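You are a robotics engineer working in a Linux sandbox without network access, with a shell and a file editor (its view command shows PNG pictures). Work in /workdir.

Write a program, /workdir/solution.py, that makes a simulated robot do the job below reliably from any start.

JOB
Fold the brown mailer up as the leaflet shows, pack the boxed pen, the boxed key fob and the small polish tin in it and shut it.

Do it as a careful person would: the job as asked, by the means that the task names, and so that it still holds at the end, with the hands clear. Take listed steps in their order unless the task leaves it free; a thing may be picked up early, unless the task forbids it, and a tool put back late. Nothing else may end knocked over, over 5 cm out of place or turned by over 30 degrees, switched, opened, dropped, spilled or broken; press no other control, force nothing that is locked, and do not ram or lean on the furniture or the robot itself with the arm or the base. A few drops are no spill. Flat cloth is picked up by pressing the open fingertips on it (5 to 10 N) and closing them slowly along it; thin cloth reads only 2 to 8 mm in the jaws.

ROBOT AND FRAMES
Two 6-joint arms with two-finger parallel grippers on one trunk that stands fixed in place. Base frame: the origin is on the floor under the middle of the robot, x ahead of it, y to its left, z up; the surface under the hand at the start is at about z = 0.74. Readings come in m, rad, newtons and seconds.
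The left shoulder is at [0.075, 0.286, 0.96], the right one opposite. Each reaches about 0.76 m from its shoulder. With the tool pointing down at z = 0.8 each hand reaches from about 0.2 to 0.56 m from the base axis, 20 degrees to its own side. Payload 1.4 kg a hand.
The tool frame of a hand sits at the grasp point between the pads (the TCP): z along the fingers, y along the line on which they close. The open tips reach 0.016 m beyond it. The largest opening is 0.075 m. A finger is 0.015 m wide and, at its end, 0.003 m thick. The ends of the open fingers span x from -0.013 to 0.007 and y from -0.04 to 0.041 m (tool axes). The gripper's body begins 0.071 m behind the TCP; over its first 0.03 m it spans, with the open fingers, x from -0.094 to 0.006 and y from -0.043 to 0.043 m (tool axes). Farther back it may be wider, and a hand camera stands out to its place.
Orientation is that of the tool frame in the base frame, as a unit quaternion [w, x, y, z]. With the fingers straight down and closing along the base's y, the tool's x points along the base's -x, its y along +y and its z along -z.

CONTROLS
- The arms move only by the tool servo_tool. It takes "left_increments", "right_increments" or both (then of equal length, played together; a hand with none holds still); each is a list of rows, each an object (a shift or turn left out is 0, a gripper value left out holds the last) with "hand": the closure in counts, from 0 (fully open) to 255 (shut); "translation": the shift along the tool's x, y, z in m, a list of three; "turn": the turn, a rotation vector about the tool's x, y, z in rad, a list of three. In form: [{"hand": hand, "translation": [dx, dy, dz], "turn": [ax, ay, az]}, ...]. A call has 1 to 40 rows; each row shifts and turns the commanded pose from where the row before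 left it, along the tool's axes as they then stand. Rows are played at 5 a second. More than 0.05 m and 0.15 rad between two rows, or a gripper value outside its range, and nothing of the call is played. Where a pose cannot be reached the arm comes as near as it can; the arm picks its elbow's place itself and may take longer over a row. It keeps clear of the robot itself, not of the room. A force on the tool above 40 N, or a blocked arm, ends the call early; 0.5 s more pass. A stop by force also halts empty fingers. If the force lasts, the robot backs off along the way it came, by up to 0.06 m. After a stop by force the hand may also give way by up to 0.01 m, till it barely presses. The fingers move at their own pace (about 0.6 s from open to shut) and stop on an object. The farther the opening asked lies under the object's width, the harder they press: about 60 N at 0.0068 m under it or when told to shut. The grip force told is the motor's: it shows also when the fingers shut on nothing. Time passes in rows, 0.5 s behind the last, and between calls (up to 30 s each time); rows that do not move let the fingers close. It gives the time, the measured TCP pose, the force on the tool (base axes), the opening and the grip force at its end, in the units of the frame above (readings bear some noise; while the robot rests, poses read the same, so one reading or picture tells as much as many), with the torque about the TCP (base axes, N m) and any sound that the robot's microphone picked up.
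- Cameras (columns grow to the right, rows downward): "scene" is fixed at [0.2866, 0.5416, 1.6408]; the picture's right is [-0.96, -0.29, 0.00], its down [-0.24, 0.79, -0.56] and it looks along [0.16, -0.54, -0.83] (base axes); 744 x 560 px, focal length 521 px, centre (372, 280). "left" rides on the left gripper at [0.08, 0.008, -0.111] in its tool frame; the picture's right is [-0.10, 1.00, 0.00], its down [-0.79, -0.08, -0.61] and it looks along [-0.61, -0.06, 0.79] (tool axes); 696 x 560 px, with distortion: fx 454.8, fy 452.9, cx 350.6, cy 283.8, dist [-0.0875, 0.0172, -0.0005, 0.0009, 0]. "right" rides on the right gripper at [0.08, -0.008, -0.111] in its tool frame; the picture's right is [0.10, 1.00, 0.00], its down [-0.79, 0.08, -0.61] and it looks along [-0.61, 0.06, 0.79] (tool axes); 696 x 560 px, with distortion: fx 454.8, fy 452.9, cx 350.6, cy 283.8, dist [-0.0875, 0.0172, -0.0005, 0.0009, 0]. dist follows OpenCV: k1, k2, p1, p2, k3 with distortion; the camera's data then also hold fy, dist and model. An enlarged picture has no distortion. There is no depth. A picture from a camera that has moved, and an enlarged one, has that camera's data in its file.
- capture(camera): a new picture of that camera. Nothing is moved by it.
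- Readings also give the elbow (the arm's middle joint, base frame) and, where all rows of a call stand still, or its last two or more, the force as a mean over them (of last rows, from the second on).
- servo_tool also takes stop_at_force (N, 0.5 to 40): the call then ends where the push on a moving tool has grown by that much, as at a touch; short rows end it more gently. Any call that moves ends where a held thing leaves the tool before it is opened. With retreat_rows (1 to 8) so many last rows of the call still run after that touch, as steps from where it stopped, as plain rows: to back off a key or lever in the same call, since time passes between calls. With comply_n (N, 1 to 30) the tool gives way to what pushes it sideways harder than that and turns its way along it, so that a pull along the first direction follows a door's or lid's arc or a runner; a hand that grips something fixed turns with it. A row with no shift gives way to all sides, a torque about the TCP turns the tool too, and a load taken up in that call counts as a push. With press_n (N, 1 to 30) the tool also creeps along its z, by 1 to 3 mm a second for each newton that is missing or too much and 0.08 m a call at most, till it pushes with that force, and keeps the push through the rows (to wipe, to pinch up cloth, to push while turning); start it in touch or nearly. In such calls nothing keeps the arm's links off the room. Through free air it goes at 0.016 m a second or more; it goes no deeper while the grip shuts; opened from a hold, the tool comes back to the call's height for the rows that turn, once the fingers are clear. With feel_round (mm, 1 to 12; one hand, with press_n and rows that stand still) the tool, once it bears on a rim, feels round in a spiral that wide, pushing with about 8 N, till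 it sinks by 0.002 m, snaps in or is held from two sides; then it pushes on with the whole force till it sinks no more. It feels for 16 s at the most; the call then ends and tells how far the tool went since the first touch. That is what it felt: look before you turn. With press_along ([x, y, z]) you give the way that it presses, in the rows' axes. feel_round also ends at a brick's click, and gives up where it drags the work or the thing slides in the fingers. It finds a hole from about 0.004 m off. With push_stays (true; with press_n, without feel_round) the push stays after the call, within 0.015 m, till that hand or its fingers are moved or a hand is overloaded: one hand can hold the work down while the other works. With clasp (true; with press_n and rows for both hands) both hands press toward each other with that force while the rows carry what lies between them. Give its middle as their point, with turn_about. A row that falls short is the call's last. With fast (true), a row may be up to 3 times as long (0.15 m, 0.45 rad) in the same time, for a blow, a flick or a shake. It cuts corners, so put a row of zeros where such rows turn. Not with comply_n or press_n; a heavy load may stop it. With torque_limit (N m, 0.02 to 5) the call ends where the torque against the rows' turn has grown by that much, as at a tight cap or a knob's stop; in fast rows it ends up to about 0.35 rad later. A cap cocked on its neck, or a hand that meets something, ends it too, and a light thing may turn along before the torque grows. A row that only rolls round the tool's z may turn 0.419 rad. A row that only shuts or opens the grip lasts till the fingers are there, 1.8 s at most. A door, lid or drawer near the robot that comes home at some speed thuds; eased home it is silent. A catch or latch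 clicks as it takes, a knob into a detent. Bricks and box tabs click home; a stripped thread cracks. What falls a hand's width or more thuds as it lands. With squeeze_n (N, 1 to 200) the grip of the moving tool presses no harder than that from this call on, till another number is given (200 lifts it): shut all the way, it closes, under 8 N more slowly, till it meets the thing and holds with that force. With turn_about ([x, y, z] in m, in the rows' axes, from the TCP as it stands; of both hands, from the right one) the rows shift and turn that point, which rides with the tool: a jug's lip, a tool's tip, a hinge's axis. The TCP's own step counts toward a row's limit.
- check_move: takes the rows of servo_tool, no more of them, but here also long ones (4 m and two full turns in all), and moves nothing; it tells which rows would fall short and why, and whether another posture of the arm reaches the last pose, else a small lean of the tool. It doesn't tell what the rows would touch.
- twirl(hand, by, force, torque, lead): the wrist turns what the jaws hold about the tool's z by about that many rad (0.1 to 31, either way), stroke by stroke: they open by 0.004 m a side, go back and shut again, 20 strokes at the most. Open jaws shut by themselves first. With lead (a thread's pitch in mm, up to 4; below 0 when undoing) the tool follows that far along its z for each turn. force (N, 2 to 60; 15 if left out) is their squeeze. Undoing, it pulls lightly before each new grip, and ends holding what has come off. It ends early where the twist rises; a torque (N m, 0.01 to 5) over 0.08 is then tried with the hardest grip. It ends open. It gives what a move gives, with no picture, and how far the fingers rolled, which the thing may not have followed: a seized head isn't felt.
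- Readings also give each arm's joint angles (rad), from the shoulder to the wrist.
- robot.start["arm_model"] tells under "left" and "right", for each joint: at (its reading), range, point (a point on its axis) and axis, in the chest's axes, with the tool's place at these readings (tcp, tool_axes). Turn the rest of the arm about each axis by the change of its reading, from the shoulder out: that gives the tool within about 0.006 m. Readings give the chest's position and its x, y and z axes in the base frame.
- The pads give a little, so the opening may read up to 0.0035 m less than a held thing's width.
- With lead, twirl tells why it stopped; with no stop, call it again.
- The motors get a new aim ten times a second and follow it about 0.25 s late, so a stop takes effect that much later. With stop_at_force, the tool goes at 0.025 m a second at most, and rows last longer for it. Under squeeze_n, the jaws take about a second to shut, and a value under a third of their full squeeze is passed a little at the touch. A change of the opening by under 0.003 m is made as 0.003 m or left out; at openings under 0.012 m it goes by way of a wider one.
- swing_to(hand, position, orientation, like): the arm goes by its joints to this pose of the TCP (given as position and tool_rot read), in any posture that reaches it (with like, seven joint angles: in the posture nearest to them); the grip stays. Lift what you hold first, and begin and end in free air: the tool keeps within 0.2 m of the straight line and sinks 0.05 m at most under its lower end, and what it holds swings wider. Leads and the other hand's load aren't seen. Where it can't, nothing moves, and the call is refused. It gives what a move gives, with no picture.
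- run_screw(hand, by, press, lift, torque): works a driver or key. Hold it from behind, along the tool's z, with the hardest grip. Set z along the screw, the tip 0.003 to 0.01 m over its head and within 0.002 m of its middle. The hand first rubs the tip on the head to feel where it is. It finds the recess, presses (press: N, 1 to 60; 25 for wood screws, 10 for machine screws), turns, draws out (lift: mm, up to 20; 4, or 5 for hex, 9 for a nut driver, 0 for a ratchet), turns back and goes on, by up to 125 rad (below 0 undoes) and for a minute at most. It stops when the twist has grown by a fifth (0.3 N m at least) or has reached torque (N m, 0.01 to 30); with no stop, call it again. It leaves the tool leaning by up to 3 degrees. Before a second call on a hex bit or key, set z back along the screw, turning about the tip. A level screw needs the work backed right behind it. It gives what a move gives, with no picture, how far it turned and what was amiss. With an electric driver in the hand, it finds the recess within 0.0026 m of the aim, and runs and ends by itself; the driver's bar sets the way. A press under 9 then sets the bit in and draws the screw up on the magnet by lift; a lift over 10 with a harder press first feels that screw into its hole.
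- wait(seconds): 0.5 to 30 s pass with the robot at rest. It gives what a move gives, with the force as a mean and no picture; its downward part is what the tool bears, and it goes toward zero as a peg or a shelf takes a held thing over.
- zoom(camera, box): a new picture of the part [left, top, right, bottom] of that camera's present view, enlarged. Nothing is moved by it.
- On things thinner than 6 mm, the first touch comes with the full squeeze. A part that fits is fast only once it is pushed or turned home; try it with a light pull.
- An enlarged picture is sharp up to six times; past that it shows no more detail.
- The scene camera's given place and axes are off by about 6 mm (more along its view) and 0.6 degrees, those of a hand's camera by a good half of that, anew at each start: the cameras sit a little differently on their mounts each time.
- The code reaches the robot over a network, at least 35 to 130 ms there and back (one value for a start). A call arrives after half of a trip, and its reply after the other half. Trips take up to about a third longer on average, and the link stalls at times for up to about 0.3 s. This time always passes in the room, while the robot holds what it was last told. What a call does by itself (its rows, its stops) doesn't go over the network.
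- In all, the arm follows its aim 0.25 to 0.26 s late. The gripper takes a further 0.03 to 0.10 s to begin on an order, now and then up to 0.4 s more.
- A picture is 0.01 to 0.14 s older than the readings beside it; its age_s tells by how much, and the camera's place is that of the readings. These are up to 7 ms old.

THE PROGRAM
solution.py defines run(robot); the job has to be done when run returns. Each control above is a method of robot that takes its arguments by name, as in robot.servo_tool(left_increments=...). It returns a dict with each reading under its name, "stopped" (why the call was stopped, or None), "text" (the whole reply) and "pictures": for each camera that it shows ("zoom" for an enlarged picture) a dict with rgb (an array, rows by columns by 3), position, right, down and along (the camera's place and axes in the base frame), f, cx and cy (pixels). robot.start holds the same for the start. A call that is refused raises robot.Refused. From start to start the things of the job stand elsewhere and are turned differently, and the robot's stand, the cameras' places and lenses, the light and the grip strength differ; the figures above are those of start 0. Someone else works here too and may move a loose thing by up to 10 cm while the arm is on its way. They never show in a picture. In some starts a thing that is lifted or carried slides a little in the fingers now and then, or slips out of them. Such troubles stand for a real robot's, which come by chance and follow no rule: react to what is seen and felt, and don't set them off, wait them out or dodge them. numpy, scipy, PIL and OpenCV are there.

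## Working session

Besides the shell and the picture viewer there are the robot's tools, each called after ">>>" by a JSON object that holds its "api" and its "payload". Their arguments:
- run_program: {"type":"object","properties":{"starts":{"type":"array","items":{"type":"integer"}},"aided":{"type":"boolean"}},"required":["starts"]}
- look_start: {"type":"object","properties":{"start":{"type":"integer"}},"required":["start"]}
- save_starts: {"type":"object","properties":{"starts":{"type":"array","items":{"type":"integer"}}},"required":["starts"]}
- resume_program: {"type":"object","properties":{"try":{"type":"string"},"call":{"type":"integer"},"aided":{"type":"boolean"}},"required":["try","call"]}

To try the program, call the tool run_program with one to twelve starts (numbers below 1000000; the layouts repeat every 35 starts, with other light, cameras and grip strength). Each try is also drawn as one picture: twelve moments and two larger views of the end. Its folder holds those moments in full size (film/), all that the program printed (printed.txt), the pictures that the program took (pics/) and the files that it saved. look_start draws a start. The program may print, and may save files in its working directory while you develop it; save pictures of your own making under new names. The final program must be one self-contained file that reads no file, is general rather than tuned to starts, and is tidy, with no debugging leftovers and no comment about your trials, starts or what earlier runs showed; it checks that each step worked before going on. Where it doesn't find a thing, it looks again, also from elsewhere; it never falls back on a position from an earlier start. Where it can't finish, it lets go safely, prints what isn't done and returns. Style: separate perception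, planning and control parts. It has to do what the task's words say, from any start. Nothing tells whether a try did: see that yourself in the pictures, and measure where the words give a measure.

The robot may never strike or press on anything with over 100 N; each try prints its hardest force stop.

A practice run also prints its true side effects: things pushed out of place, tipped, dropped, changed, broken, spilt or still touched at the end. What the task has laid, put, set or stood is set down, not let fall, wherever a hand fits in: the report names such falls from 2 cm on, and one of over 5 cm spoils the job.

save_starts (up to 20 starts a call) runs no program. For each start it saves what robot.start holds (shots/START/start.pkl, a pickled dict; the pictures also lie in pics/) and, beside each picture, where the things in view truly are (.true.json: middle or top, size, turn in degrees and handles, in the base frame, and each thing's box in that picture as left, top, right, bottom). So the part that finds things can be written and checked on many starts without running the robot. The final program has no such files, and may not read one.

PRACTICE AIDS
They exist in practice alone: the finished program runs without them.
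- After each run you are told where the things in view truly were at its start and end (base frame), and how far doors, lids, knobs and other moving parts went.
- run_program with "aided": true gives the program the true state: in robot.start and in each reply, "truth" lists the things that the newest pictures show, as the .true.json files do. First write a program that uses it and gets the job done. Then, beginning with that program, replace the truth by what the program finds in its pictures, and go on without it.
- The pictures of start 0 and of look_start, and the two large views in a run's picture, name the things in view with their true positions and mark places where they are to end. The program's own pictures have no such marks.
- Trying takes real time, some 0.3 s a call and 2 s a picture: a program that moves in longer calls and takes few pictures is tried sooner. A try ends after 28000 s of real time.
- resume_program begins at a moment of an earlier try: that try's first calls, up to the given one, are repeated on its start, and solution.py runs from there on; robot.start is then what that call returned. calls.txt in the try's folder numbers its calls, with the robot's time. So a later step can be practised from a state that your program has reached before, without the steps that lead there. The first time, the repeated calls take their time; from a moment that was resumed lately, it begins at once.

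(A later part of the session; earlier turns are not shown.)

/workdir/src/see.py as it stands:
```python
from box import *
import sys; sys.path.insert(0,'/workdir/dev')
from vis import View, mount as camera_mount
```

```bash
cd /workdir; cat src/geo.py src/plan.py
```

```text
import cv2
import numpy as np
from scipy.optimize import least_squares
from scipy.sparse.csgraph import dijkstra
from scipy.spatial import ConvexHull
from scipy.spatial.transform import Rotation


class Trouble(Exception):
    """A step that cannot be planned or did not work."""


# ======================================================================================================================
# Geometry
# ======================================================================================================================

X, Y, Z = np.eye(3)
DEG = np.pi / 180
TABLE = 0.74
HANDS = ('left', 'right')
SIGN = {'left': 1, 'right': -1}
OTHER = {'left': 'right', 'right': 'left'}


def unit(vector):
    vector = np.asarray(vector, float)
    return vector / np.linalg.norm(vector, axis=-1, keepdims=True)


def rot(axis, angle=1.0):
    """Rotation matrices of the rotation vectors axis * angle."""
    vector = np.asarray(axis, float) * np.asarray(angle, float)[..., None]
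    turns = np.linalg.norm(vector, axis=-1)[..., None, None] / np.pi
    skew = np.cross(np.eye(3), vector[..., None, :])
    return np.eye(3) + np.sinc(turns) * skew + 0.5 * np.sinc(turns / 2) ** 2 * (skew @ skew)


def rotvec(matrix):
    return Rotation.from_matrix(matrix).as_rotvec()


def pose(turn=np.eye(3), place=(0, 0, 0)):
    turn, place = np.asarray(turn, float), np.asarray(place, float)
    result = np.zeros(np.broadcast_shapes(turn.shape[:-2], place.shape[:-1]) + (4, 4))
    result[..., :3, :3], result[..., :3, 3], result[..., 3, 3] = turn, place, 1
    return result


def shift(place):
    return pose(place=place)


def turned(matrix, vector):
    return (matrix[..., :3, :3] @ np.asarray(vector, float)[..., None])[..., 0]


def inv(frame):
    back = np.swapaxes(frame[..., :3, :3], -1, -2)
    return pose(back, -turned(back, frame[..., :3, 3]))


def apply(frame, points):
    return np.asarray(points, float) @ frame[:3, :3].T + frame[:3, 3]


def about(point, axis, angle):
    """Motion that turns about the line through the point."""
    turn = rot(axis, angle)
    return pose(turn, point - turned(turn, point))


def twist(vector):
    return pose(rot(vector[3:6]), vector[:3])


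def untwist(frame):
    return np.r_[frame[:3, 3], rotvec(frame[:3, :3])]


def axes(z, x):
    """Orientation with the given z axis and its x axis as near as may be to the given one."""
    z = unit(z)
    y = unit(np.cross(z, x))
    return np.stack(np.broadcast_arrays(np.cross(y, z), y, z), -1)


def on_table(x, y, yaw):
    return pose(rot(Z, yaw), np.stack(np.broadcast_arrays(x, y, TABLE), -1))


def heading(frame):
    return np.arctan2(frame[..., 1, 0], frame[..., 0, 0])


def gap(first, second):
    """Distance and angle between two poses."""
    step = untwist(inv(first) @ second)
    return np.linalg.norm(step[:3]), np.linalg.norm(step[3:])


def line(start, ends, step=0.01, turn=0.08):
    """Poses in small steps from the start through the ends."""
    path = []
    for end in ends:
        distance, angle = gap(start, end)
        count = max(1, int(np.ceil(max(distance / step, angle / turn))))
        path += [start @ twist(untwist(inv(start) @ end) * (k + 1) / count) for k in range(count)]
        start = end
    return path


def grid(*ranges):
    """All combinations of the values, as one flat array for each range."""
    return [values.ravel() for values in np.meshgrid(*ranges, indexing='ij')]


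# ======================================================================================================================
# Model of an arm
# ======================================================================================================================

STRAIGHT = np.array([0, 0, np.pi / 2, 0, np.pi / 2, 0])
LOWEST = np.array([-2.583, -1.536, 0.035, -1.536, 0.035, -2.059])
HIGHEST = np.array([3.019, 2.059, 3.054, 1.536, 3.107, 2.059])
GAINS = np.array([80, 80, 80, 10, 10, 10])
FLEX = np.array([0, 0.06, 0.06, 0.55, 0.55, 0]) * DEG
OPEN = 0.075
TIP = 0.015


class Chain:
    """Kinematics of an arm; base and offset hold what calibration found out about it."""

    def __init__(self, hand):
        self.sign = side = SIGN[hand]
        places = [(0.06, 0.9191), (0.08, 0.96), (0.08, 1.224), (0.325, 1.284), (0.399, 1.284), (0.4343, 1.284)]
        self.points = np.array([(x, 0.3 * side, z) for x, z in places])
        self.axes = np.array([-side * Z, Y, Y, Y, side * Z, -side * X])
        self.home = pose(axes(X, -Z), [0.5653, 0.3 * side, 1.24])
        self.base, self.offset = np.eye(4), np.zeros(6)

    def links(self, joints):
        """How each link has moved from the straight posture."""
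        steps = about(self.points, self.axes, joints + self.offset - STRAIGHT)
        frames = [self.base]
        for k in range(6):
            frames.append(frames[-1] @ steps[..., k, :, :])
        return np.stack(frames[1:], -3)

    def tool(self, joints):
        return self.links(joints)[..., 5, :, :] @ self.home

    def joint_lines(self, joints):
        links = self.links(joints)
        return turned(links, self.points) + links[..., :3, 3], turned(links, self.axes)

    def jacobian(self, joints):
        points, directions = self.joint_lines(joints)
        return np.r_[np.cross(directions, self.tool(joints)[:3, 3] - points).T, directions.T]

    def effort(self, joints, force):
        """Torque on each joint while the fingertips push with the force."""
        points, directions = self.joint_lines(joints)
        tip = (self.tool(joints) @ shift(Z * TIP))[..., None, :3, 3]
        return np.cross(directions, tip - points) @ force

    def solve(self, tool):
        """Joint angles for tool poses, and by how many rad they are within the arm's range."""
        tool = inv(self.base) @ tool
        wrist = tool[..., :3, 3] - 0.044 * tool[..., :3, 0] - 0.1663 * tool[..., :3, 2] - self.points[0]
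        azimuth = np.arctan2(wrist[..., 1], wrist[..., 0])
        local = rot(Z, -azimuth) @ tool[..., :3, :3] @ self.home[:3, :3].T
        yaw = np.arcsin(np.clip(local[..., 1, 0], -1, 1))
        pitch = (np.arctan2(-local[..., 2, 0], local[..., 0, 0]) + 1.5) % (2 * np.pi) - 1.5
        rest = rot(Z, -yaw) @ rot(Y, -pitch) @ local
        roll = np.arctan2(rest[..., 2, 1], rest[..., 1, 1])
        out = np.hypot(wrist[..., 0], wrist[..., 1]) - 0.02 - 0.074 * np.cos(pitch)
        up = wrist[..., 2] - 0.0409 + 0.074 * np.sin(pitch)
        upper, fore, span = 0.264, np.hypot(0.245, 0.06), np.hypot(out, up)
        bend = np.arccos(np.clip((span ** 2 - upper ** 2 - fore ** 2) / (2 * upper * fore), -1, 1))
        shoulder = np.arctan2(out, up) - np.arctan2(fore * np.sin(bend), upper + fore * np.cos(bend))
        elbow = bend + np.arctan2(0.06, 0.245)
        joints = np.stack([-self.sign * azimuth, shoulder, elbow, pitch - shoulder - elbow + np.pi / 2,
                           np.pi / 2 + self.sign * yaw, -self.sign * roll], -1) - self.offset
        margin = np.minimum(np.minimum(joints - LOWEST, HIGHEST - joints).min(-1), (bend - 0.25) / 2)
        return joints, margin - 10 * np.maximum(span - upper - fore, 0)


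def finger_spheres():
    """Spheres that fill a finger, as x, y from the pad, z and radius in the tool's axes."""
    spheres = []
    for z, back, radius in ((0.0135, -0.0065, 0.0015), (0.007, -0.012, 0.002), (-0.001, -0.019, 0.003),
                            (-0.011, -0.028, 0.004), (-0.023, -0.038, 0.006), (-0.036, -0.05, 0.009),
                            (-0.051, -0.085, 0.012)):
        count = int((0.0065 - back - 2 * radius) / (0.008 + radius)) + 2
        spheres += [(x, radius, z, radius) for x in np.linspace(back + radius, 0.0065 - radius, count)]
    return np.array(spheres)


FINGER = finger_spheres()
PALM = np.array([(x, y, -0.079, 0.019) for x in np.linspace(-0.078, -0.01, 4) for y in (-0.028, 0, 0.028)]
                + [(-0.044, 0, z, 0.034) for z in (-0.11, -0.135, -0.165)]
                + [(x, 0, -0.111, 0.009) for x in (0, 0.02, 0.04, 0.06)] + [(0.083, 0, -0.114, 0.022)])
LIMBS = np.array([(1, 0.08, z, 0.045) for z in (1.1, 1.16, 1.224)]
                 + [(2, x, 1.284, 0.042) for x in np.linspace(0.11, 0.325, 6)]
                 + [(3, 0.36, 1.32, 0.035), (3, 0.399, 1.33, 0.038)])
RADII = np.r_[FINGER[:, 3], FINGER[:, 3], PALM[:, 3], LIMBS[:, 3]]
DEPTHS = np.r_[FINGER[:, 2], FINGER[:, 2], PALM[:, 2], -np.ones(len(LIMBS))]


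def hand_spheres(tool, width):
    finger = FINGER[:, :3] + Y * width / 2
    local = np.r_[finger, finger * [1, -1, 1], PALM[:, :3]]
    return local @ np.swapaxes(tool[..., :3, :3], -1, -2) + tool[..., None, :3, 3]


def arm_spheres(chain, joints, width):
    """Centres of the spheres that fill an arm; RADII holds their sizes."""
    links = chain.links(joints)
    carriers = links[..., LIMBS[:, 0].astype(int), :, :]
    limbs = turned(carriers, np.c_[LIMBS[:, 1], np.full(len(LIMBS), 0.3 * chain.sign), LIMBS[:, 2]])
    return np.concatenate([hand_spheres(links[..., 5, :, :] @ chain.home, width), limbs + carriers[..., :3, 3]], -2)
from box import *
# ======================================================================================================================
# Planning: what is in the way, and ways round it
# ======================================================================================================================

STAND_FRONT, STAND_TOP = 0.176, 0.87
GOOD_ENOUGH = 0.25


class Slab:
    """A convex outline in the xy plane of a frame, from z = 0 up to a height."""

    def __init__(self, frame, sides, height):
        self.frame, self.sides, self.height = frame, sides, height

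    @classmethod
    def block(cls, frame, length, width, height):
        sides = np.array([(1, 0, -length / 2), (-1, 0, -length / 2), (0, 1, -width / 2), (0, -1, -width / 2)])
        return cls(frame, sides, height)

    def distance(self, points):
        back = inv(self.frame)
        planes = np.r_[self.sides[:, :2] @ back[:2] + np.outer(self.sides[:, 2], [0, 0, 0, 1]), back[2:3]]
        values = planes[:, :3].astype(points.dtype) @ points.reshape(-1, 3).T + planes[:, 3:].astype(points.dtype)
        beside, above = values[:-1].max(0), np.abs(values[-1] - self.height / 2) - self.height / 2
        outside = np.hypot(np.maximum(beside, 0), np.maximum(above, 0))
        return (outside + np.minimum(np.maximum(beside, above), 0)).reshape(points.shape[:-1])


STAND = Slab.block(pose(place=[STAND_FRONT - 0.3, 0, 0]), 0.6, 2, STAND_TOP)


class World:
    """What is known about the room: the arms' kinematics, the mailer, and the other things on the table."""

    def __init__(self):
        self.chains = {hand: Chain(hand) for hand in HANDS}
        self.place, self.folds, self.things = None, dict(FLAT), {}

    def but(self, place=None, folds=()):
        """The same world with the mailer elsewhere or folded otherwise."""
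        other = World.__new__(World)
        other.chains, other.things = self.chains, self.things
        other.place, other.folds = self.place if place is None else place, {**self.folds, **dict(folds)}
        return other

    def emptied(self):
        other = self.but()
        other.place, other.things = None, {}
        return other

    def frames(self):
        return {name: self.place @ frame for name, frame in panel_frames(self.folds).items()}

    def crease(self, name):
        """A point on a panel's crease and the axis about which it folds, in the base frame."""
        frame = self.frames()[name]
        return apply(frame, PANELS[name].hinge), turned(frame, PANELS[name].axis)

    def slabs(self):
        frames = {} if self.place is None else self.frames()
        return {**self.things, **{name: Slab(frame, PANELS[name].sides, CARD) for name, frame in frames.items()}}

    def clearance(self, spheres, touch=(), reach=0.02):
        """Least distance of arms from the room; the fingers may touch the named things as far up as reach."""
        spheres = spheres.astype(np.float32)
        spared = np.where(DEPTHS > TIP - reach, 1, 0).astype(np.float32)
        nearest = spheres[..., 2] - TABLE + (spared if 'table' in touch else 0)
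        nearest = np.minimum(nearest, STAND.distance(spheres) + (DEPTHS < -0.5))
        for name, slab in self.slabs().items():
            nearest = np.minimum(nearest, slab.distance(spheres) + (spared if name in touch else 0))
        return (nearest - RADII).min(-1)


def apart(spheres, others):
    """Least distance of arms from the postures of the other arm, less an allowance for their bulk."""
    bulky = (RADII > 0.005) | (DEPTHS > 0.013)
    ours, theirs = spheres[..., bulky, :].astype(np.float32), others[..., bulky, :].reshape(-1, 3).astype(np.float32)
    squares = (ours ** 2).sum(-1)[..., None] + (theirs ** 2).sum(-1) - 2 * ours @ theirs.T
    sizes = np.resize(RADII[bulky], len(theirs)).astype(np.float32)
    return ((np.sqrt(np.maximum(squares, 0)) - sizes).min(-1) - RADII[bulky]).min(-1) - 0.012


def merit(clearance, margin=np.inf):
    return np.minimum(np.tanh(clearance / 0.014), np.tanh(margin / 0.2))


class Station:
    """One moment of a move, for all its candidates: tool poses, opening, the world then, and what may be touched."""

    def __init__(self, tools, width, world, touch=(), reach=0.02):
        self.tools, self.width, self.world, self.touch, self.reach = tools, width, world, touch, reach

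    def spheres(self, hand, which):
        chain = self.world.chains[hand]
        return arm_spheres(chain, chain.solve(self.tools[which])[0], self.width)


def rate(hand, stations, others=None):
    """Merit of each candidate, from 1 for roomy down to 0 and less for impossible."""
    merits = np.ones(len(stations[0].tools))
    for station in stations:
        merits = np.minimum(merits, merit(np.inf, station.world.chains[hand].solve(station.tools)[1]))
    for station in stations:
        alive = np.flatnonzero(merits > 0.1)
        if len(alive):
            spheres = station.spheres(hand, alive)
            room = station.world.clearance(spheres, station.touch, station.reach)
            room = room if others is None else np.minimum(room, apart(spheres, others))
            merits[alive] = np.minimum(merits[alive], merit(room))
    return merits


def orientations(steepest=75, step=15, rolls=12):
    """Tool orientations spread over all that lean no farther than so many degrees from straight down."""
    directions = [-Z]
    for lean in np.arange(step, steepest + 1, step) * DEG:
        count = int(round(360 * np.sin(lean) / step))
        directions += [rot(Z, 2 * np.pi * k / count) @ rot(Y, lean) @ -Z for k in range(count)]
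    return (axes(directions, unit([-1, 0.01, 0.3]))[:, None] @ rot(Z, np.arange(rolls) * 2 * np.pi / rolls)).reshape(-1, 3, 3)


def route(world, hand, start, goal, width, others):
    """Joint angles in small steps along a free way between two postures."""
    chain, rng = world.chains[hand], np.random.default_rng(0)

    def room(joints):
        spheres = arm_spheres(chain, joints, width)
        return np.minimum(world.clearance(spheres), apart(spheres, others))

    def steps(first, last):
        count = max(np.abs(last - first).max() / 0.05, gap(chain.tool(first), chain.tool(last))[0] / 0.012)
        return np.linspace(first, last, int(count) + 2)[1:]

    ends = np.array([start, goal])
    end_room, end_spheres = room(ends) - 0.002, arm_spheres(chain, ends, width)

    def is_free(first, last):
        joints = steps(first, last)
        travel = np.linalg.norm(arm_spheres(chain, joints, width)[:, None] - end_spheres, axis=-1).max(-1)
        return np.all(room(joints) > np.minimum((end_room + 0.12 * travel).min(-1), 0.025))

    tools = chain.tool(ends)
    backed = np.concatenate([shift(Z * up) @ tools @ shift(-Z * back) @ pose(rot(Y, lean))
                             for up in (0, 0.05, 0.12, 0.2) for back in (0, 0.04, 0.09) for lean in (0, 0.4, -0.4)])
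    backed, margins = chain.solve(backed)
    mixed = start + (goal - start) * rng.uniform(0, 1, (400, 1)) + rng.normal(0, 0.35, (400, 6)) - [0, 0.25, 0, 0, 0, 0]
    nodes = np.r_[backed[margins > 0.05], np.clip(mixed, LOWEST + 0.15, HIGHEST - 0.15)]
    nodes = np.r_[ends, nodes[(room(nodes) > 0.025) & (chain.solve(chain.tool(nodes))[1] > 0.05)][:220]]
    costs = np.linalg.norm((nodes[:, None] - nodes) * [1.5, 1.5, 1.2, 0.7, 0.7, 0.4], axis=-1) + 0.15
    checked = set()
    for _ in range(700):
        lengths, previous = dijkstra(costs, indices=0, return_predecessors=True)
        if np.isinf(lengths[1]):
            break
        way = [1]
        while way[0] != 0:
            way.insert(0, previous[way[0]])
        legs = list(zip(way, way[1:]))
        blocked = next((leg for leg in legs if leg not in checked and not is_free(*nodes[list(leg)])), None)
        if blocked is None:
            return [steps(nodes[first], nodes[last]) for first, last in legs]
        checked.update(legs[:legs.index(blocked)])
        costs[blocked] = costs[blocked[::-1]] = 0
        costs[blocked[0]] *= 1 + 0.03 * (blocked[0] > 1)
        costs[:, blocked[1]] *= 1 + 0.03 * (blocked[1] > 1)
    raise Trouble(f'no free way for the {hand} arm')


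def outline_of(world):
    """Corners of all panels in the base frame."""
    return np.concatenate([apply(frame, np.c_[PANELS[name].outline, np.zeros(len(PANELS[name].outline))])
                           for name, frame in world.frames().items()])


def backdrop(world):
    """The leaflet leans on its stand behind the blank: a sloping wall from the blank's far end on."""
    foot = [outline_of(world)[:, 0].max() + 0.025, 0, TABLE]
    return Slab.block(pose(rot(Y, -55 * DEG), foot) @ shift([0.15, 0, -0.1]), 0.3, 2, 0.1)
```

```bash
cd /workdir; cat src/moves.py
```

```text
from plan import *
# ======================================================================================================================
# Planning: moves on the mailer. Each holds many candidates side by side until one is picked.
# ======================================================================================================================

KEPT_SHARE, ELASTIC = 0.6, 12
STIFFNESS = 0.6
HOLDING = 15
GAP_TO_HOOK = 0.007


def tip_against(turn, point, direction, half_thickness=0.0025):
    """Pose of the shut gripper whose tip, coming along the direction, just touches the plane through the point."""
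    corners = np.array([(x, y * half_thickness, 0) for x in (0.0055, -0.005) for y in (1, -1)])
    lead = (turned(np.swapaxes(turn, -1, -2), direction) @ corners.T).max(-1, keepdims=True)
    return pose(turn, point - direction * lead) @ shift(-Z * TIP)


def crease_torque(name):
    """Torque at which a crease gives way."""
    outline = PANELS[name].outline
    on_crease = np.abs((outline - PANELS[name].hinge[:2]) @ PANELS[name].outward[:2]) < 1e-4
    return STIFFNESS * np.ptp(outline[on_crease] @ PANELS[name].axis[:2])


class Move:
    """Candidates for a move of one hand; the attributes named in varied hold a row for each."""
    varied = ()
    liking = 0

    def pick(self, which):
        move = type(self).__new__(type(self))
        move.__dict__.update(self.__dict__)
        for name in self.varied:
            setattr(move, name, getattr(self, name)[which])
        return move

    def stations(self):
        raise NotImplementedError

    def swept(self):
        """Spheres of the picked candidate's arm all along the move."""
        return np.array([station.spheres(self.hand, ...) for station in self.stations()])


class Press(Move):
    """The shut fingertips press on a level panel while the world goes through the given states."""
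    varied = ('turn', 'spot', 'liking')
    width = 0

    def __init__(self, hand, worlds, spots, likings=0):
        turns = orientations(62.5, 12.5)
        which, where = grid(range(len(turns)), range(len(spots)))
        self.hand, self.worlds = hand, worlds
        self.turn, self.spot = turns[which], np.c_[spots, np.full(len(spots), CARD)][where]
        self.liking = -0.15 * self.turn[:, 2, 2] + np.broadcast_to(likings, len(spots))[where]

    def at(self, place, height=0.0):
        return tip_against(self.turn, apply(place, self.spot) + Z * height, -Z)

    def clear(self, place):
        return self.at(place, 0.009) @ shift(-Z * 0.04)

    def strain(self, move):
        """How near the mailer is to spinning or tipping under this hold during the other hand's move."""
        place, worst = self.worlds[0].place, 0
        for point, force in move.loads():
            point, force = apply(inv(place), point), turned(inv(place), force)
            moment = np.cross(point - self.spot, force)
            bearing = self.spot[..., 0] + moment[..., 1] / (HOLDING - force[2])
            worst = np.maximum(worst, np.abs(moment[..., 2]) + 10 * np.maximum(np.abs(bearing) - 0.045, 0))
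        return worst

    def stations(self):
        touch = [name for name, frame in self.worlds[0].frames().items() if frame[2, 2] > 0.999] + ['table']
        chain = self.worlds[0].chains[self.hand]
        joints = chain.solve(self.at(self.worlds[-1].place))[0]
        aimed = chain.tool(joints + chain.effort(joints, -Z * HOLDING) * (1 / GAINS + FLEX))
        return ([Station(self.at(world.place), 0, world, touch) for world in self.worlds[::-1]]
                + [Station(aimed, 0, self.worlds[0].emptied(), ['table'], 0.5)]
                + [Station(self.clear(world.place), 0, world) for world in (self.worlds[0], self.worlds[-1])])


class Sweep(Move):
    """A fingertip turns a panel about its crease by way of a spot on that panel or on one that it carries."""
    on_table = False

    def __init__(self, hand, world, name, carrier, end):
        self.hand, self.world, self.name, self.carrier = hand, world, name, carrier
        self.start, self.end = world.folds[name], end
        self.way = np.sign(end - self.start)
        self.between = [each for each in carried(name)[1:] if carrier in carried(each)]
        self.stop = 90 if 'outer wall' in name else np.inf

    def bent(self, angle):
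        """The share of its full torque with which the crease resists."""
        return np.clip((angle - self.start) / (ELASTIC + 0.6 * self.start), -1, 1)

    def loaded(self, angle):
        """The world with the panel pushed to this angle. Past its stop, the creases farther out take the rest."""
        folds = {self.name: min(angle, self.stop)}
        for name in self.between:
            fold = self.world.folds[name] + self.bent(angle) * (5 + 4 * np.cos(min(angle, 90) * DEG))
            folds[name] = fold + (90 - fold) * max(angle - self.stop, 0) / 180
        return self.world.but(folds=folds)

    def relaxed(self, angle, share=1):
        """The world as the creases spring back from that push."""
        folds = self.loaded(angle).folds
        for name in [self.name] + self.between:
            rest = max(self.world.folds[name], KEPT_SHARE * (folds[name] - ELASTIC))
            folds[name] += share * (rest - folds[name])
        return self.world.but(folds=folds)

    def turn_in(self, world):
        swing = sum(world.folds[name] - self.world.folds[name] for name in [self.name] + self.between
                    if PANELS[name].axis @ PANELS[self.name].axis > 0.9)
        return rot(self.world.crease(self.name)[1], self.follow * swing * DEG) @ self.turn

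    def opening(self, world):
        return self.width

    def angles(self):
        return np.linspace(self.start, self.end, int(abs(self.end - self.start) / 22) + 2)

    def worlds(self):
        return [self.loaded(angle) for angle in self.angles()] + [self.relaxed(self.end)]

    def loads(self):
        return [(apply(self.loaded(a).frames()[self.carrier], self.spot), self.push(a)) for a in self.angles()]

    def lever(self, angle):
        """From the crease that is being bent to the spot."""
        world = self.loaded(angle)
        point, axis = world.crease(self.name if angle <= self.stop else self.between[0])
        arm = apply(world.frames()[self.carrier], self.spot) - point
        return arm - axis * (arm @ axis)[..., None]

    def push(self, angle):
        """Force that it takes to keep the panel at this angle."""
        arm, torque = self.lever(angle), self.bent(angle) * crease_torque(self.name)
        return np.cross(self.world.crease(self.name)[1], arm) * torque / (arm @ arm)

    def exits(self):
        return self.world, self.relaxed(self.end)

    def stations(self):
        return ([Station(self.at(world), self.opening(world), world, self.touch, self.reach)
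                 for world in map(self.loaded, self.angles())]
                + [Station(self.clear(world), self.width, world) for world in self.exits()])


class Hook(Sweep):
    """The pad of an open finger takes a panel by its edge: by friction while it lies flat, else from behind."""
    varied = ('turn', 'follow', 'side', 'spot', 'liking')
    preload = 3.5

    def __init__(self, hand, world, name, carrier, end, spots, outward, width=OPEN):
        super().__init__(hand, world, name, carrier, end)
        self.outward, self.width = unit(np.r_[outward, 0]), width
        frame = world.frames()[carrier]
        raised = apply(frame, np.r_[spots[0], 0])[2] - TABLE
        self.depth, self.on_table = np.clip(raised - 0.001, 0, 0.013), raised < 0.016
        self.touch, self.reach = carried(name) + ['table'], 0.018 + self.depth
        along = turned(frame, np.cross(Z, self.outward))
        level = unit(np.cross(along, Z))
        if raised < GAP_TO_HOOK:
            choices = (10, 14), np.arange(-15, 16, 5), (-5, 0, 5), (0.6, 0.9)
        elif self.start < 22:
            choices = (10, 20, 30), np.arange(-30, 31, 10), (-5, 0, 5), (0.15, 0.3, 0.5)
        else:
            choices = np.arange(-15, 61, 15), np.arange(-60, 61, 15), (-20, 0, 20), (0, 0.25, 0.5)
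        tilt, lean, skew, self.follow, facing, where = grid(*choices, (1, -1), range(len(spots)))
        square = axes(-Z, facing[:, None] * along)
        self.turn = rot(Z, skew * DEG) @ rot(along, tilt * DEG) @ rot(level, lean * DEG) @ square
        self.side = np.sign(square[:, :, 1] @ level)
        self.spot = np.c_[spots, np.zeros(len(spots))][where]
        self.liking = -0.003 * np.abs(lean) - 0.008 * np.abs(skew) - 0.002 * np.abs(tilt - 12)
        self.liking += self.on_table * (0.4 * self.follow - 0.005 * np.abs(lean))

    def at(self, world, off=0.0):
        frame, turn = world.frames()[self.carrier], self.turn_in(world)
        normal, along = frame[:3, 2], turned(frame, np.cross(Z, self.outward))
        finger = turn[..., 2] - along * (turn[..., 2] @ along)[..., None]
        finger = unit(finger - normal * np.maximum(finger @ normal, 0)[..., None])
        side = np.asarray(self.side)[..., None]
        point = apply(frame, self.spot) + finger * self.depth + turn[..., 1] * side * off
        lowest = TABLE + 0.005 * np.abs(turn[..., 2, 0])
        grounded = self.on_table and world.folds[self.name] == self.start
        point[..., 2] = lowest if grounded else np.maximum(point[..., 2], lowest)
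        return pose(turn, point) @ shift(-Z * TIP - Y * side * self.width / 2)

    def clear(self, world):
        return self.at(world, 0.016) @ shift(-Z * (0.02 + self.depth))

    def inward(self, angle):
        return -turned(self.loaded(angle).frames()[self.carrier], self.outward)

    def push(self, angle):
        """Force on the panel: what turns it, and a push towards the crease that keeps the pad on the edge."""
        world = self.loaded(angle)
        slant = -self.turn_in(world)[:, 2] @ world.frames()[self.carrier][:3, 2]
        needed = 1 if self.depth < GAP_TO_HOOK - 0.001 else np.clip(2 * slant - 0.8, 0, 1)
        return super().push(angle) + self.inward(angle) * self.preload * needed


class Push(Sweep):
    """The shut fingertips push on a panel's face."""
    varied = ('turn', 'follow', 'spot', 'liking')
    width, reach = 0, 0.025

    def __init__(self, hand, world, name, carrier, end, spots):
        super().__init__(hand, world, name, carrier, end)
        turns, self.touch = orientations(90, 18, 10), [carrier]
        which, self.follow, where = grid(range(len(turns)), (0, 0.3, 0.6), range(len(spots)))
        middle = rot(world.crease(name)[1], -self.follow * (end - self.start) / 2 * DEG)
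        self.turn, self.spot = middle @ turns[which], np.c_[spots, np.full(len(spots), CARD * (self.way < 0))][where]
        self.liking = -0.1 * self.follow - 0.02 * where

    def at(self, world, off=0.0):
        frame = world.frames()[self.carrier]
        direction = self.way * frame[:3, 2]
        return tip_against(self.turn_in(world), apply(frame, self.spot) - direction * off, direction)

    def clear(self, world):
        return self.at(world, 0.016) @ shift(-Z * 0.03)


class Roll(Sweep):
    """One finger rolls an inner wall over and down, while the other comes to back the outer wall."""
    varied = ('turn', 'side', 'spot', 'liking')
    width, follow, reach = OPEN, 0, 0.075

    def __init__(self, hand, world, side):
        super().__init__(hand, world, f'{side} outer wall', f'{side} inner wall', 270)
        self.touch = carried(self.name) + [f'{side} front ear', f'{side} back ear']
        self.inside = -SIGN[side] * world.place[:3, 1]
        pitch, facing, x = grid(np.arange(-50, 51, 10), (1, -1), (-0.015, 0, 0.015))
        self.turn = rot(self.inside, pitch * DEG) @ axes(-Z, facing[:, None] * world.place[:3, 0])
        self.side = np.sign(self.turn[:, :, 1] @ self.inside)
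        self.spot = np.c_[x, np.full(len(x), 0.231 * SIGN[side]), 0 * x]
        self.liking = -0.002 * np.abs(pitch) - 5 * np.abs(x)

    def opening(self, world):
        spot = apply(world.frames()[self.carrier], self.spot.reshape(-1, 3)[0])
        across = (spot - world.crease(self.name)[0]) @ self.inside + CARD / 2
        slack = np.interp(sum(world.folds[name] for name in self.between), (90, 130), (0.025, 0))
        return min(across + slack, OPEN) if slack < 0.025 else OPEN

    def at(self, world, off=0.0):
        frame, side = world.frames()[self.carrier], np.asarray(self.side)[..., None]
        direction = frame[:3, 2]
        corner = tip_against(self.turn, apply(frame, self.spot) - direction * off, direction, 0.0015)
        return corner @ shift(-Y * side * (self.opening(world) / 2 + 0.0015))

    def clear(self, world):
        if world is self.world:
            return shift(Z * 0.03) @ self.at(world, 0.02)
        return self.at(world) @ shift(-Z * 0.07)

    def exits(self):
        return self.world,

    def worlds(self):
        return [self.loaded(angle) for angle in self.angles()]

    def push(self, angle):
        return super().push(angle) * np.interp(angle, (190, 220), (1, 0))


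def ranked(move, others=None):
    """The possible candidates, best first, with their merits."""
    merits = rate(move.hand, move.stations(), others)
    order = np.argsort(-merits - move.liking)
    order = order[merits[order] > GOOD_ENOUGH]
    return move.pick(order), merits[order]


def best(moves, others=None):
    """The best candidate of any of the moves and its merit, or None."""
    found = [(move.pick(0), merits[0]) for move, merits in (ranked(move, others) for move in moves) if len(merits)]
    return max(found, key=lambda each: each[1] + each[0].liking, default=(None, -1))


def best_pair(move, holder, tries=14):
    """The best candidates of a move and of the other hand's hold that keep clear of each other, and their merit."""
    move, merits = ranked(move)
    if not len(merits):
        return None, None, -np.inf
    holder, hold_merits = ranked(holder)
    result, top = (None, None, -np.inf), -np.inf
    if len(hold_merits):
        some = np.unique(np.geomspace(1, len(hold_merits), 500).astype(int) - 1)
        holder, hold_merits = holder.pick(some), hold_merits[some]
        held = holder.stations()[0].spheres(holder.hand, ...)
        for k in np.unique(np.geomspace(1, len(merits), tries).astype(int) - 1):
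            one = move.pick(k)
            if merits[k] + one.liking + holder.liking.max() <= top:
                break
            both = np.minimum(np.minimum(hold_merits, merits[k]), merit(apart(held, one.swept())))
            scores = np.where(both > GOOD_ENOUGH, both + holder.liking + one.liking - holder.strain(one), -np.inf)
            if scores.max() > top:
                top, result = scores.max(), (one, holder.pick(scores.argmax()), scores.max())
    return result


class Gaze(Move):
    """The hand's camera looks at a point from free air."""
    varied = ('tools', 'liking')

    def __init__(self, hand, world, point, mount, width, distances=(0.24, 0.3), steepest=60):
        turns = orientations(steepest, 15)
        which, distance = grid(range(len(turns)), distances)
        cameras = pose(turns[which] @ rot(X, -0.12), point - turns[which][:, :, 2] * distance[:, None])
        self.hand, self.world, self.width, self.tools = hand, world, width, cameras @ inv(mount)
        self.liking = np.zeros(len(which))

    def stations(self):
        return [Station(tools, self.width, self.world) for tools in (self.tools, self.tools @ shift(Z * 0.03))]


FLOOR_SPOTS = [(x, y) for x in (-0.03, -0.01, 0.01, 0.03) for y in (-0.08, -0.03, 0.03, 0.08)]


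def side_spots(hand):
    return [(x, y * SIGN[hand]) for x in (-0.04, -0.02, 0, 0.02, 0.04) for y in (0.125, 0.145, 0.165)]


def free_edges(name):
    """Who may take a wall by which edge: hand, panel, spots on its edge and the way outward there."""
    if name == 'back wall':
        return [('left', 'left lid wing', [(0.2372, 0.112), (0.2345, 0.1195)], (0.94, 0.34))]
    if name == 'front wall':
        return [(hand, name, [(-0.1315, y) for y in (-0.075, -0.04, 0.04, 0.075)], (-1, 0)) for hand in HANDS]
    side = name.split()[0]
    return [(side, f'{side} inner wall', [(x, 0.249 * SIGN[side]) for x in (0, -0.03, 0.03)], (0, SIGN[side]))]


def wall_moves(world, name, peak):
    """The next moves towards bending a wall to the peak angle, each with the spots where the other hand may hold."""
    options = []
    for hand, carrier, spots, outward in free_edges(name):
        raised = apply(world.frames()[carrier], np.r_[spots[0], 0])[2] - TABLE
        if raised < GAP_TO_HOOK:
            end, width, holds = 42 if carrier == name else 30, OPEN, FLOOR_SPOTS
        elif 'outer' in name:
            end, width, holds = peak, OPEN, FLOOR_SPOTS
        elif world.folds[name] < 22:
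            end, width, holds = 90, OPEN, FLOOR_SPOTS
        else:
            end, width, holds = peak, 0.032, FLOOR_SPOTS + side_spots(OTHER[hand])
        options.append((Hook(hand, world, name, carrier, end, spots, outward, width), holds))
    return options


def ear_moves(world, name, peak):
    side, end, _ = name.split()
    spots = np.array([(0.1, 0.142), (0.115, 0.135)]) * [1 if end == 'back' else -1, SIGN[side]]
    return [(Push(side, world, name, name, peak, spots), FLOOR_SPOTS + side_spots(OTHER[side]))]


def places_between(first, last, count):
    ends = [(*place[:2, 3], heading(place)) for place in (first, last)]
    return on_table(*np.linspace(*ends, count).T)


def drag_presses(world, goal):
    """A press for each hand with which the two drag the mailer to the goal."""
    worlds = [world.but(place) for place in places_between(world.place, goal, 3)]
    presses, others = {}, None
    for hand in HANDS[::-1]:
        spots = [(x, y * SIGN[hand]) for x in (0, 0.035) for y in (0.07, 0.14, 0.21)]
        presses[hand], _ = best([Press(hand, worlds, spots, [-abs(abs(y) - 0.14) - x for x, y in spots])], others)
        if presses[hand] is None:
            raise Trouble(f'the {hand} hand cannot drag the mailer')
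        others = presses[hand].swept()
    return presses
```

```bash
cd /workdir; cat src/ctl.py src/job.py
```

```text
from moves import *
from see import *
# ======================================================================================================================
# Control of the arms
# ======================================================================================================================

LINK_MASSES = ((1, 0.9, 0.08, 1.09), (2, 0.8, 0.2, 1.27), (3, 0.47, 0.38, 1.3), (4, 0.4, 0.42, 1.284),
               (5, 0.7, 0.48, 1.28))
PLAY = np.array([0.15, 0.11, 0.05, 0.04, 0.13, 0.14]) * DEG
DROOP = np.array([0, 0.003, 0.003, 0, 0, 0])


class Arm:
    """Turns true tool poses into commands for soft joints with friction, and readings into true tool poses."""

    def __init__(self, hand, chain, reply):
        self.hand, self.chain, self.nominal = hand, chain, Chain(hand)
        self.mount, self.load, self.opening = camera_mount(hand), np.zeros(3), OPEN
        self.lead, self.slack = np.zeros(6), np.zeros(6)
        self.motors = np.delete(reply[f'{hand}_joint angles'], 2)
        self.read(reply)
        self.command, self.goal = self.reading, self.tool

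    def read(self, reply):
        w, x, y, z = reply[f'{self.hand}_tool_rot']
        self.reading = pose(Rotation.from_quat([x, y, z, w]).as_matrix(), reply[f'{self.hand}_position'])
        self.width = reply[f'{self.hand}_width']
        motors = np.delete(reply[f'{self.hand}_joint angles'], 2)
        tool, weights = self.nominal.tool(motors), np.repeat([4, 0.8], 3)
        error = np.r_[self.reading[:3, 3] - tool[:3, 3], rotvec(self.reading[:3, :3] @ tool[:3, :3].T)]
        jacobian = self.nominal.jacobian(motors) * weights[:, None]
        motors = motors + np.linalg.solve(jacobian.T @ jacobian + np.eye(6), jacobian.T @ (error * weights))
        moved = motors - self.motors
        self.slack = np.clip(self.slack + np.where(np.abs(moved) > 0.0015, moved / PLAY, 0), -1, 1)
        self.motors = motors

    def weight(self, joints):
        """Torque of the arm's own weight on each joint."""
        links, (points, directions) = self.nominal.links(joints), self.nominal.joint_lines(joints)
        torque = np.zeros(6)
        for k, mass, x, z in LINK_MASSES:
            levers = apply(links[k], [x, 0.3 * self.chain.sign, z]) - points[:k + 1]
            torque[:k + 1] -= 9.81 * mass * np.cross(directions[:k + 1], levers)[:, 2]
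        return torque

    def friction(self, joints):
        """How far each joint's aim has to lead it before it moves."""
        return np.array([7, 2.3 * abs(self.weight(joints)[1]), 19, 14, 15, 15]) * 1e-3

    @property
    def joints(self):
        return self.motors + FLEX * (self.weight(self.motors) - self.chain.effort(self.motors, self.load)) - PLAY * self.slack

    @property
    def tool(self):
        return self.chain.tool(self.joints)

    def spheres(self):
        return arm_spheres(self.chain, self.chain.solve(self.goal)[0], self.opening)

    def aims(self, path, forces):
        """Aims for the motors that take the tool along the path while it pushes with the forces."""
        aims, previous = [], self.chain.solve(self.goal)[0]
        for joints, force in zip(self.chain.solve(np.array(path))[0], forces):
            self.lead, previous = np.clip(self.lead + (joints - previous) / 0.002, -1, 1), joints
            aims.append(joints + self.lead * (self.friction(joints) + PLAY) - FLEX * self.weight(joints) - DROOP
                        + self.chain.effort(joints, force) * (1 / GAINS + FLEX))
        self.goal, self.load = path[-1], np.array(forces[-1], float)
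        return aims

    def nudge(self):
        """An aim that takes each joint the rest of its way to the goal."""
        aim, friction = self.nominal.solve(self.command)[0], self.friction(self.motors)
        error = self.chain.solve(self.goal)[0] - self.joints
        way, off = np.sign(error), np.abs(error) > np.repeat([0.0015, 0.004], 3)
        still = self.motors + self.chain.effort(self.motors, self.load) / GAINS
        self.lead = np.where(off, way, self.lead)
        return np.where(off, still + way * np.maximum((aim - still) * way, 0.85 * friction) + 0.8 * error, aim)


class Body:
    """Both arms and the cameras."""

    def __init__(self, robot, world):
        self.robot, self.world = robot, world
        self.arms = {hand: Arm(hand, world.chains[hand], robot.start) for hand in HANDS}
        self.sounds = []

    def call(self, name, **arguments):
        try:
            return getattr(self.robot, name)(**arguments)
        except self.robot.Refused as refusal:
            raise Trouble(f'{name} was refused: {refusal}') from refusal

    def drive(self, name, **arguments):
        reply = self.call(name, **arguments)
        for arm in self.arms.values():
            arm.read(reply)
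        self.sounds += [reply['sound']] if reply.get('sound') else []
        return reply

    def send(self, aims, widths=(), **options):
        """Play lists of motor aims and of openings, all equally long, by hand."""
        widths, steps = dict(widths), {hand: [] for hand in aims}
        previous = {hand: self.arms[hand].nominal.solve(self.arms[hand].command)[0] for hand in aims}
        for k in range(len(next(iter(aims.values())))):
            aim = {hand: np.clip(aims[hand][k], LOWEST + 0.005, HIGHEST - 0.005) for hand in aims}
            for parts in range(1, 40):
                tools = {hand: self.arms[hand].nominal.tool(np.linspace(previous[hand], aim[hand], parts + 1))
                         for hand in aims}
                if all(np.all(np.less(gap(*pair), (0.048, 0.145))) for way in tools.values() for pair in zip(way, way[1:])):
                    break
            for hand in aims:
                steps[hand] += [(tool, widths[hand][k] if hand in widths else None) for tool in tools[hand][1:]]
            previous = aim
        for first in range(0, len(next(iter(steps.values()))), 40):
            rows = {f'{hand}_increments': [self.row(self.arms[hand], *step) for step in steps[hand][first:first + 40]]
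                    for hand in aims}
            reply = self.drive('servo_tool', **rows, **options)
            short = [f'{key}: {value}' for key, value in reply.items() if 'out of reach' in key]
            if reply['stopped'] or short:
                for hand in aims:
                    self.regain(hand)
                raise Trouble(reply['stopped'] or short[0])

    @staticmethod
    def row(arm, tool, width):
        step, arm.command = untwist(inv(arm.command) @ tool), tool
        row = {'translation': step[:3].tolist(), 'turn': step[3:].tolist()}
        if width is not None:
            row['hand'], arm.opening = int(round(255 * (1 - width / OPEN))), width
        return row

    def regain(self, hand):
        """After a call that ended early, make the commanded pose a known one again."""
        arm = self.arms[hand]
        arm.command = arm.reading
        x, y, z, w = Rotation.from_matrix(arm.command[:3, :3]).as_quat()
        self.drive('swing_to', hand=hand, position=arm.command[:3, 3].tolist(), orientation=[w, x, y, z])
        arm.load, arm.lead = np.zeros(3), np.zeros(6)
        arm.goal = arm.tool

    def follow(self, hand, path, force=(0, 0, 0), width=None, **options):
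        """Move through the poses, one a row; force and width are one value or one for each pose."""
        aims = self.arms[hand].aims(path, np.broadcast_to(force, (len(path), 3)))
        self.send({hand: aims}, {} if width is None else {hand: np.broadcast_to(width, len(path))}, **options)

    def go(self, hand, *tools, step=0.01, **options):
        self.follow(hand, line(self.arms[hand].goal, tools, step), **options)

    def bear(self, hand, force):
        """Change the tool's push gradually."""
        arm = self.arms[hand]
        self.follow(hand, [arm.goal] * 3, np.linspace(arm.load, force, 4)[1:])

    def grip(self, hand, width, **options):
        arm = self.arms[hand]
        self.follow(hand, [arm.goal] * 4, arm.load, width, **options)

    def settle(self, hand, tolerance=0.0015, tries=3):
        arm = self.arms[hand]
        for _ in range(tries):
            if gap(arm.tool @ shift(Z * TIP), arm.goal @ shift(Z * TIP))[0] > tolerance:
                self.send({hand: [arm.nudge()]})

    def travel(self, hand, tool, width=None):
        """Go to a pose through free air."""
        arm = self.arms[hand]
        width = arm.opening if width is None else width
        start, goal = arm.chain.solve(np.array([arm.goal, tool]))[0]
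        legs = route(self.world, hand, start, goal, max(width, arm.opening), self.arms[OTHER[hand]].spheres())
        joints = np.concatenate([np.r_[leg[:-2:2], leg[-2:]] for leg in legs])
        self.follow(hand, list(arm.chain.tool(joints)), width=width)

    def look(self, camera):
        return View(self.call('capture', camera=camera)['pictures'][camera])

    def zoom(self, camera, box):
        return View(self.call('zoom', camera=camera, box=[int(edge) for edge in box])['pictures']['zoom'])
from ctl import *
from vis import find_blank, fit_flat, find_tips, fit_mount
# ======================================================================================================================
# The job
# ======================================================================================================================

PARKED = {'left': pose(rot(Z, 0.9) @ rot(Y, -0.3) @ axes(-Z, -X), [0.29, 0.58, 0.97]),
          'right': pose(rot(Z, -0.2) @ rot(Y, -0.3) @ axes(-Z, -X), [0.36, -0.4, 0.97])}


def fit_chain(chain, mount, sightings):
    """Joint offsets and base pose that best explain where the camera was seen to be."""
    spread = np.repeat([0.015, 0.05, 0.012, 0.008], 3)
    joints, cameras, weights = map(np.array, zip(*sightings))

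    def misfit(values):
        chain.offset = values[:6] * spread[:6]
        chain.base = shift(chain.points[0]) @ twist(values[6:] * spread[6:]) @ shift(-chain.points[0])
        errors = inv(cameras) @ chain.tool(joints) @ mount
        errors = np.c_[errors[:, :3, 3], rotvec(errors[:, :3, :3])]
        return np.r_[values, (weights @ errors[..., None]).ravel()]

    return misfit(least_squares(misfit, np.zeros(12), loss='soft_l1', f_scale=2, max_nfev=30).x)[12:].reshape(-1, 6)


class Job:
    def __init__(self, robot):
        self.world = World()
        self.body = Body(robot, self.world)
        self.arms = self.body.arms

    def park(self, hand):
        self.body.travel(hand, PARKED[hand])

    def calibrate(self, hand):
        arm, place = self.arms[hand], self.world.place
        options = [ranked(Gaze(hand, self.world, apply(place, [x, y * SIGN[hand], 0]), arm.mount, OPEN, steepest=45),
                          self.arms[OTHER[hand]].spheres())
                   for x, y in ((0, 0.1), (0.12, 0.06), (0, -0.05))]
        tools = np.concatenate([gaze.tools[merits > 0.8] for gaze, merits in options])
        joints = arm.chain.solve(tools)[0] * [1.5, 1.5, 1.5, 1, 1, 0.6]
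        chosen = [np.linalg.norm(joints - joints.mean(0), axis=1).argmin()]
        while len(chosen) < 7:
            chosen.append(np.linalg.norm(joints[:, None] - joints[chosen], axis=2).min(1).argmax())
        views, postures = [], []
        for k in sorted(chosen, key=lambda k: joints[k, 5]):
            self.body.travel(hand, tools[k], OPEN)
            views.append(self.body.look(hand))
            postures.append(arm.joints)
        arm.mount = fit_mount(views[0], find_tips(views, hand), hand)
        for coarse in (True, False):
            sightings, info = [], []
            for view, joints in zip(views, postures):
                camera, weight, _, count, share = fit_flat(view, inv(place) @ arm.chain.tool(joints) @ arm.mount, coarse,
                                                           (14, 9, 6, 4, 3, 3) if coarse else (8, 5, 3, 3))
                info.append((count, round(float(share), 2)))
                if count > 50 and share > 0.6:
                    spread = np.linalg.inv(weight + np.eye(6)) + np.diag(np.repeat([0.0007, 0.002], 3) ** 2)
                    sightings.append((joints, place @ camera, np.linalg.cholesky(np.linalg.inv(spread)).T))
            errors = fit_chain(arm.chain, arm.mount, sightings)
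        print(hand, info, np.linalg.norm(errors, axis=1), arm.chain.offset / DEG)
        arm.goal = arm.tool
        self.park(hand)

    holder = None

    def make_room(self, move):
        """Park the other arm if it is in the way of the move."""
        other = OTHER[move.hand]
        if apart(move.swept(), self.arms[other].spheres()).min() < 0.015:
            self.park(other)

    def press(self, press, force):
        body, hand, place = self.body, press.hand, self.world.place
        self.make_room(press)
        body.travel(hand, press.clear(place), 0)
        body.go(hand, press.at(place, 0.006))
        body.settle(hand, 0.003, 1)
        body.go(hand, press.at(place, -0.001), step=0.003)
        body.bear(hand, -Z * force)

    def lift_off(self, hand):
        lifted = shift(Z * 0.01) @ self.arms[hand].goal
        self.body.bear(hand, np.zeros(3))
        self.body.go(hand, lifted, lifted @ shift(-Z * 0.04))

    def let_go(self):
        holder, self.holder = self.holder, None
        if holder:
            self.lift_off(holder.hand)

    def drag(self, goal):
        self.let_go()
        presses = drag_presses(self.world, goal)
        for press in presses.values():
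            self.tell(press)
            self.press(press, 5)
        start = self.world.place
        count = int(max(gap(start @ shift(Y * y), goal @ shift(Y * y))[0] for y in (-0.2, 0.2)) / 0.008) + 4
        aims = {}
        for hand, press in presses.items():
            path = [press.at(place, -0.001) for place in places_between(start, goal, count)]
            pull = 2 * unit(path[-1][:3, 3] - path[0][:3, 3]) - 5 * Z
            aims[hand] = self.arms[hand].aims(path + path[-1:], [pull] * count + [-5 * Z])
        self.body.send(aims)
        self.world.place = goal
        for hand in HANDS:
            self.lift_off(hand)

    def brace(self, options):
        """Choose among the moves, and hold the mailer for it unless the present hold will do."""
        if self.holder:
            hand = self.holder.hand
            held = self.arms[hand].spheres()
            usable = [move for move, spots in options if move.hand != hand and tuple(self.holder.spot[:2]) in spots
                      and min(world.clearance(held, self.holder.stations()[0].touch) for world in move.worlds()) > 0.006]
            move, quality = best(usable, held)
            if move and quality - self.holder.strain(move) > 0.3:
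                return move
        pairs = [best_pair(move, Press(OTHER[move.hand], move.worlds(), spots)) for move, spots in options]
        move, holder, quality = max(pairs, key=lambda pair: pair[2])
        if move is None:
            raise Trouble(f'no way to fold the {options[0][0].name}')
        self.let_go()
        self.tell(holder, quality)
        self.press(holder, HOLDING)
        self.holder = holder
        return move

    def crease(self, name, moves, least, aim):
        """Bend a panel until it stays at the least angle or more."""
        peak = aim / KEPT_SHARE + ELASTIC
        for _ in range(7):
            if self.world.folds[name] >= least:
                return
            move = self.brace(moves(self.world, name, peak))
            self.tell(move)
            self.fold(move)
            self.sync(move.hand)
            if move.end == peak:
                peak = min(peak + max(aim - self.world.folds[name] - 2, 0) / KEPT_SHARE, peak + 20, 178)
        raise Trouble(f'the {name} does not stay folded')

    def sweep(self, move):
        """Follow the panel's arc in stages; returns the angle at which the finger stopped."""
        arm, angles = self.arms[move.hand], [move.start]
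        while angles[-1] < move.end:
            angles.append(min(angles[-1] + min(0.008 / np.linalg.norm(move.lever(angles[-1])) / DEG, 6), move.end))
        for stage in np.array_split(angles[1:], len(angles) // 16 + 1):
            worlds = [move.loaded(angle) for angle in stage]
            self.body.follow(move.hand, [move.at(world) for world in worlds], [move.push(angle) for angle in stage],
                             [move.opening(world) for world in worlds])
            error = apply(arm.tool, Z * TIP) - apply(arm.goal, Z * TIP)
            self.note('stage', move)
            if isinstance(move, Hook) and error @ move.inward(stage[-1]) > 0.012:
                return stage[-1]
        return move.end

    def engage(self, move):
        """Bring the finger to the panel."""
        body, hand = self.body, move.hand
        body.travel(hand, move.clear(move.world), move.width)
        near, there = move.at(move.world, 0.015), move.at(move.world)
        if move.on_table:
            body.go(hand, shift(Z * 0.005) @ near)
            body.settle(hand)
            body.go(hand, shift(-Z * 0.002) @ near, step=0.003)
            body.bear(hand, -2 * Z)
            body.go(hand, shift(-Z * 0.002) @ there, step=0.003, force=-2 * Z)
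            body.bear(hand, move.push(move.start) - Z)
        else:
            body.go(hand, near)
            body.settle(hand, 0.002, 2)
            body.go(hand, there, step=0.004)
            body.bear(hand, move.push(move.start))
        self.note('in', move)

    def fold(self, move):
        body, hand = self.body, move.hand
        self.engage(move)
        peak = self.sweep(move)
        if peak > 100:
            body.settle(hand, 0.003, 2)
            self.note('settled', move)
        shares, rest = np.linspace(0, 1, 9)[1:], move.relaxed(peak)
        body.follow(hand, [move.at(move.relaxed(peak, share)) for share in shares],
                    [move.push(peak) * (1 - share) ** 2 for share in shares])
        body.go(hand, move.at(rest, 0.016), move.clear(rest))
        self.world.folds = rest.folds
        self.note('off', move)
```

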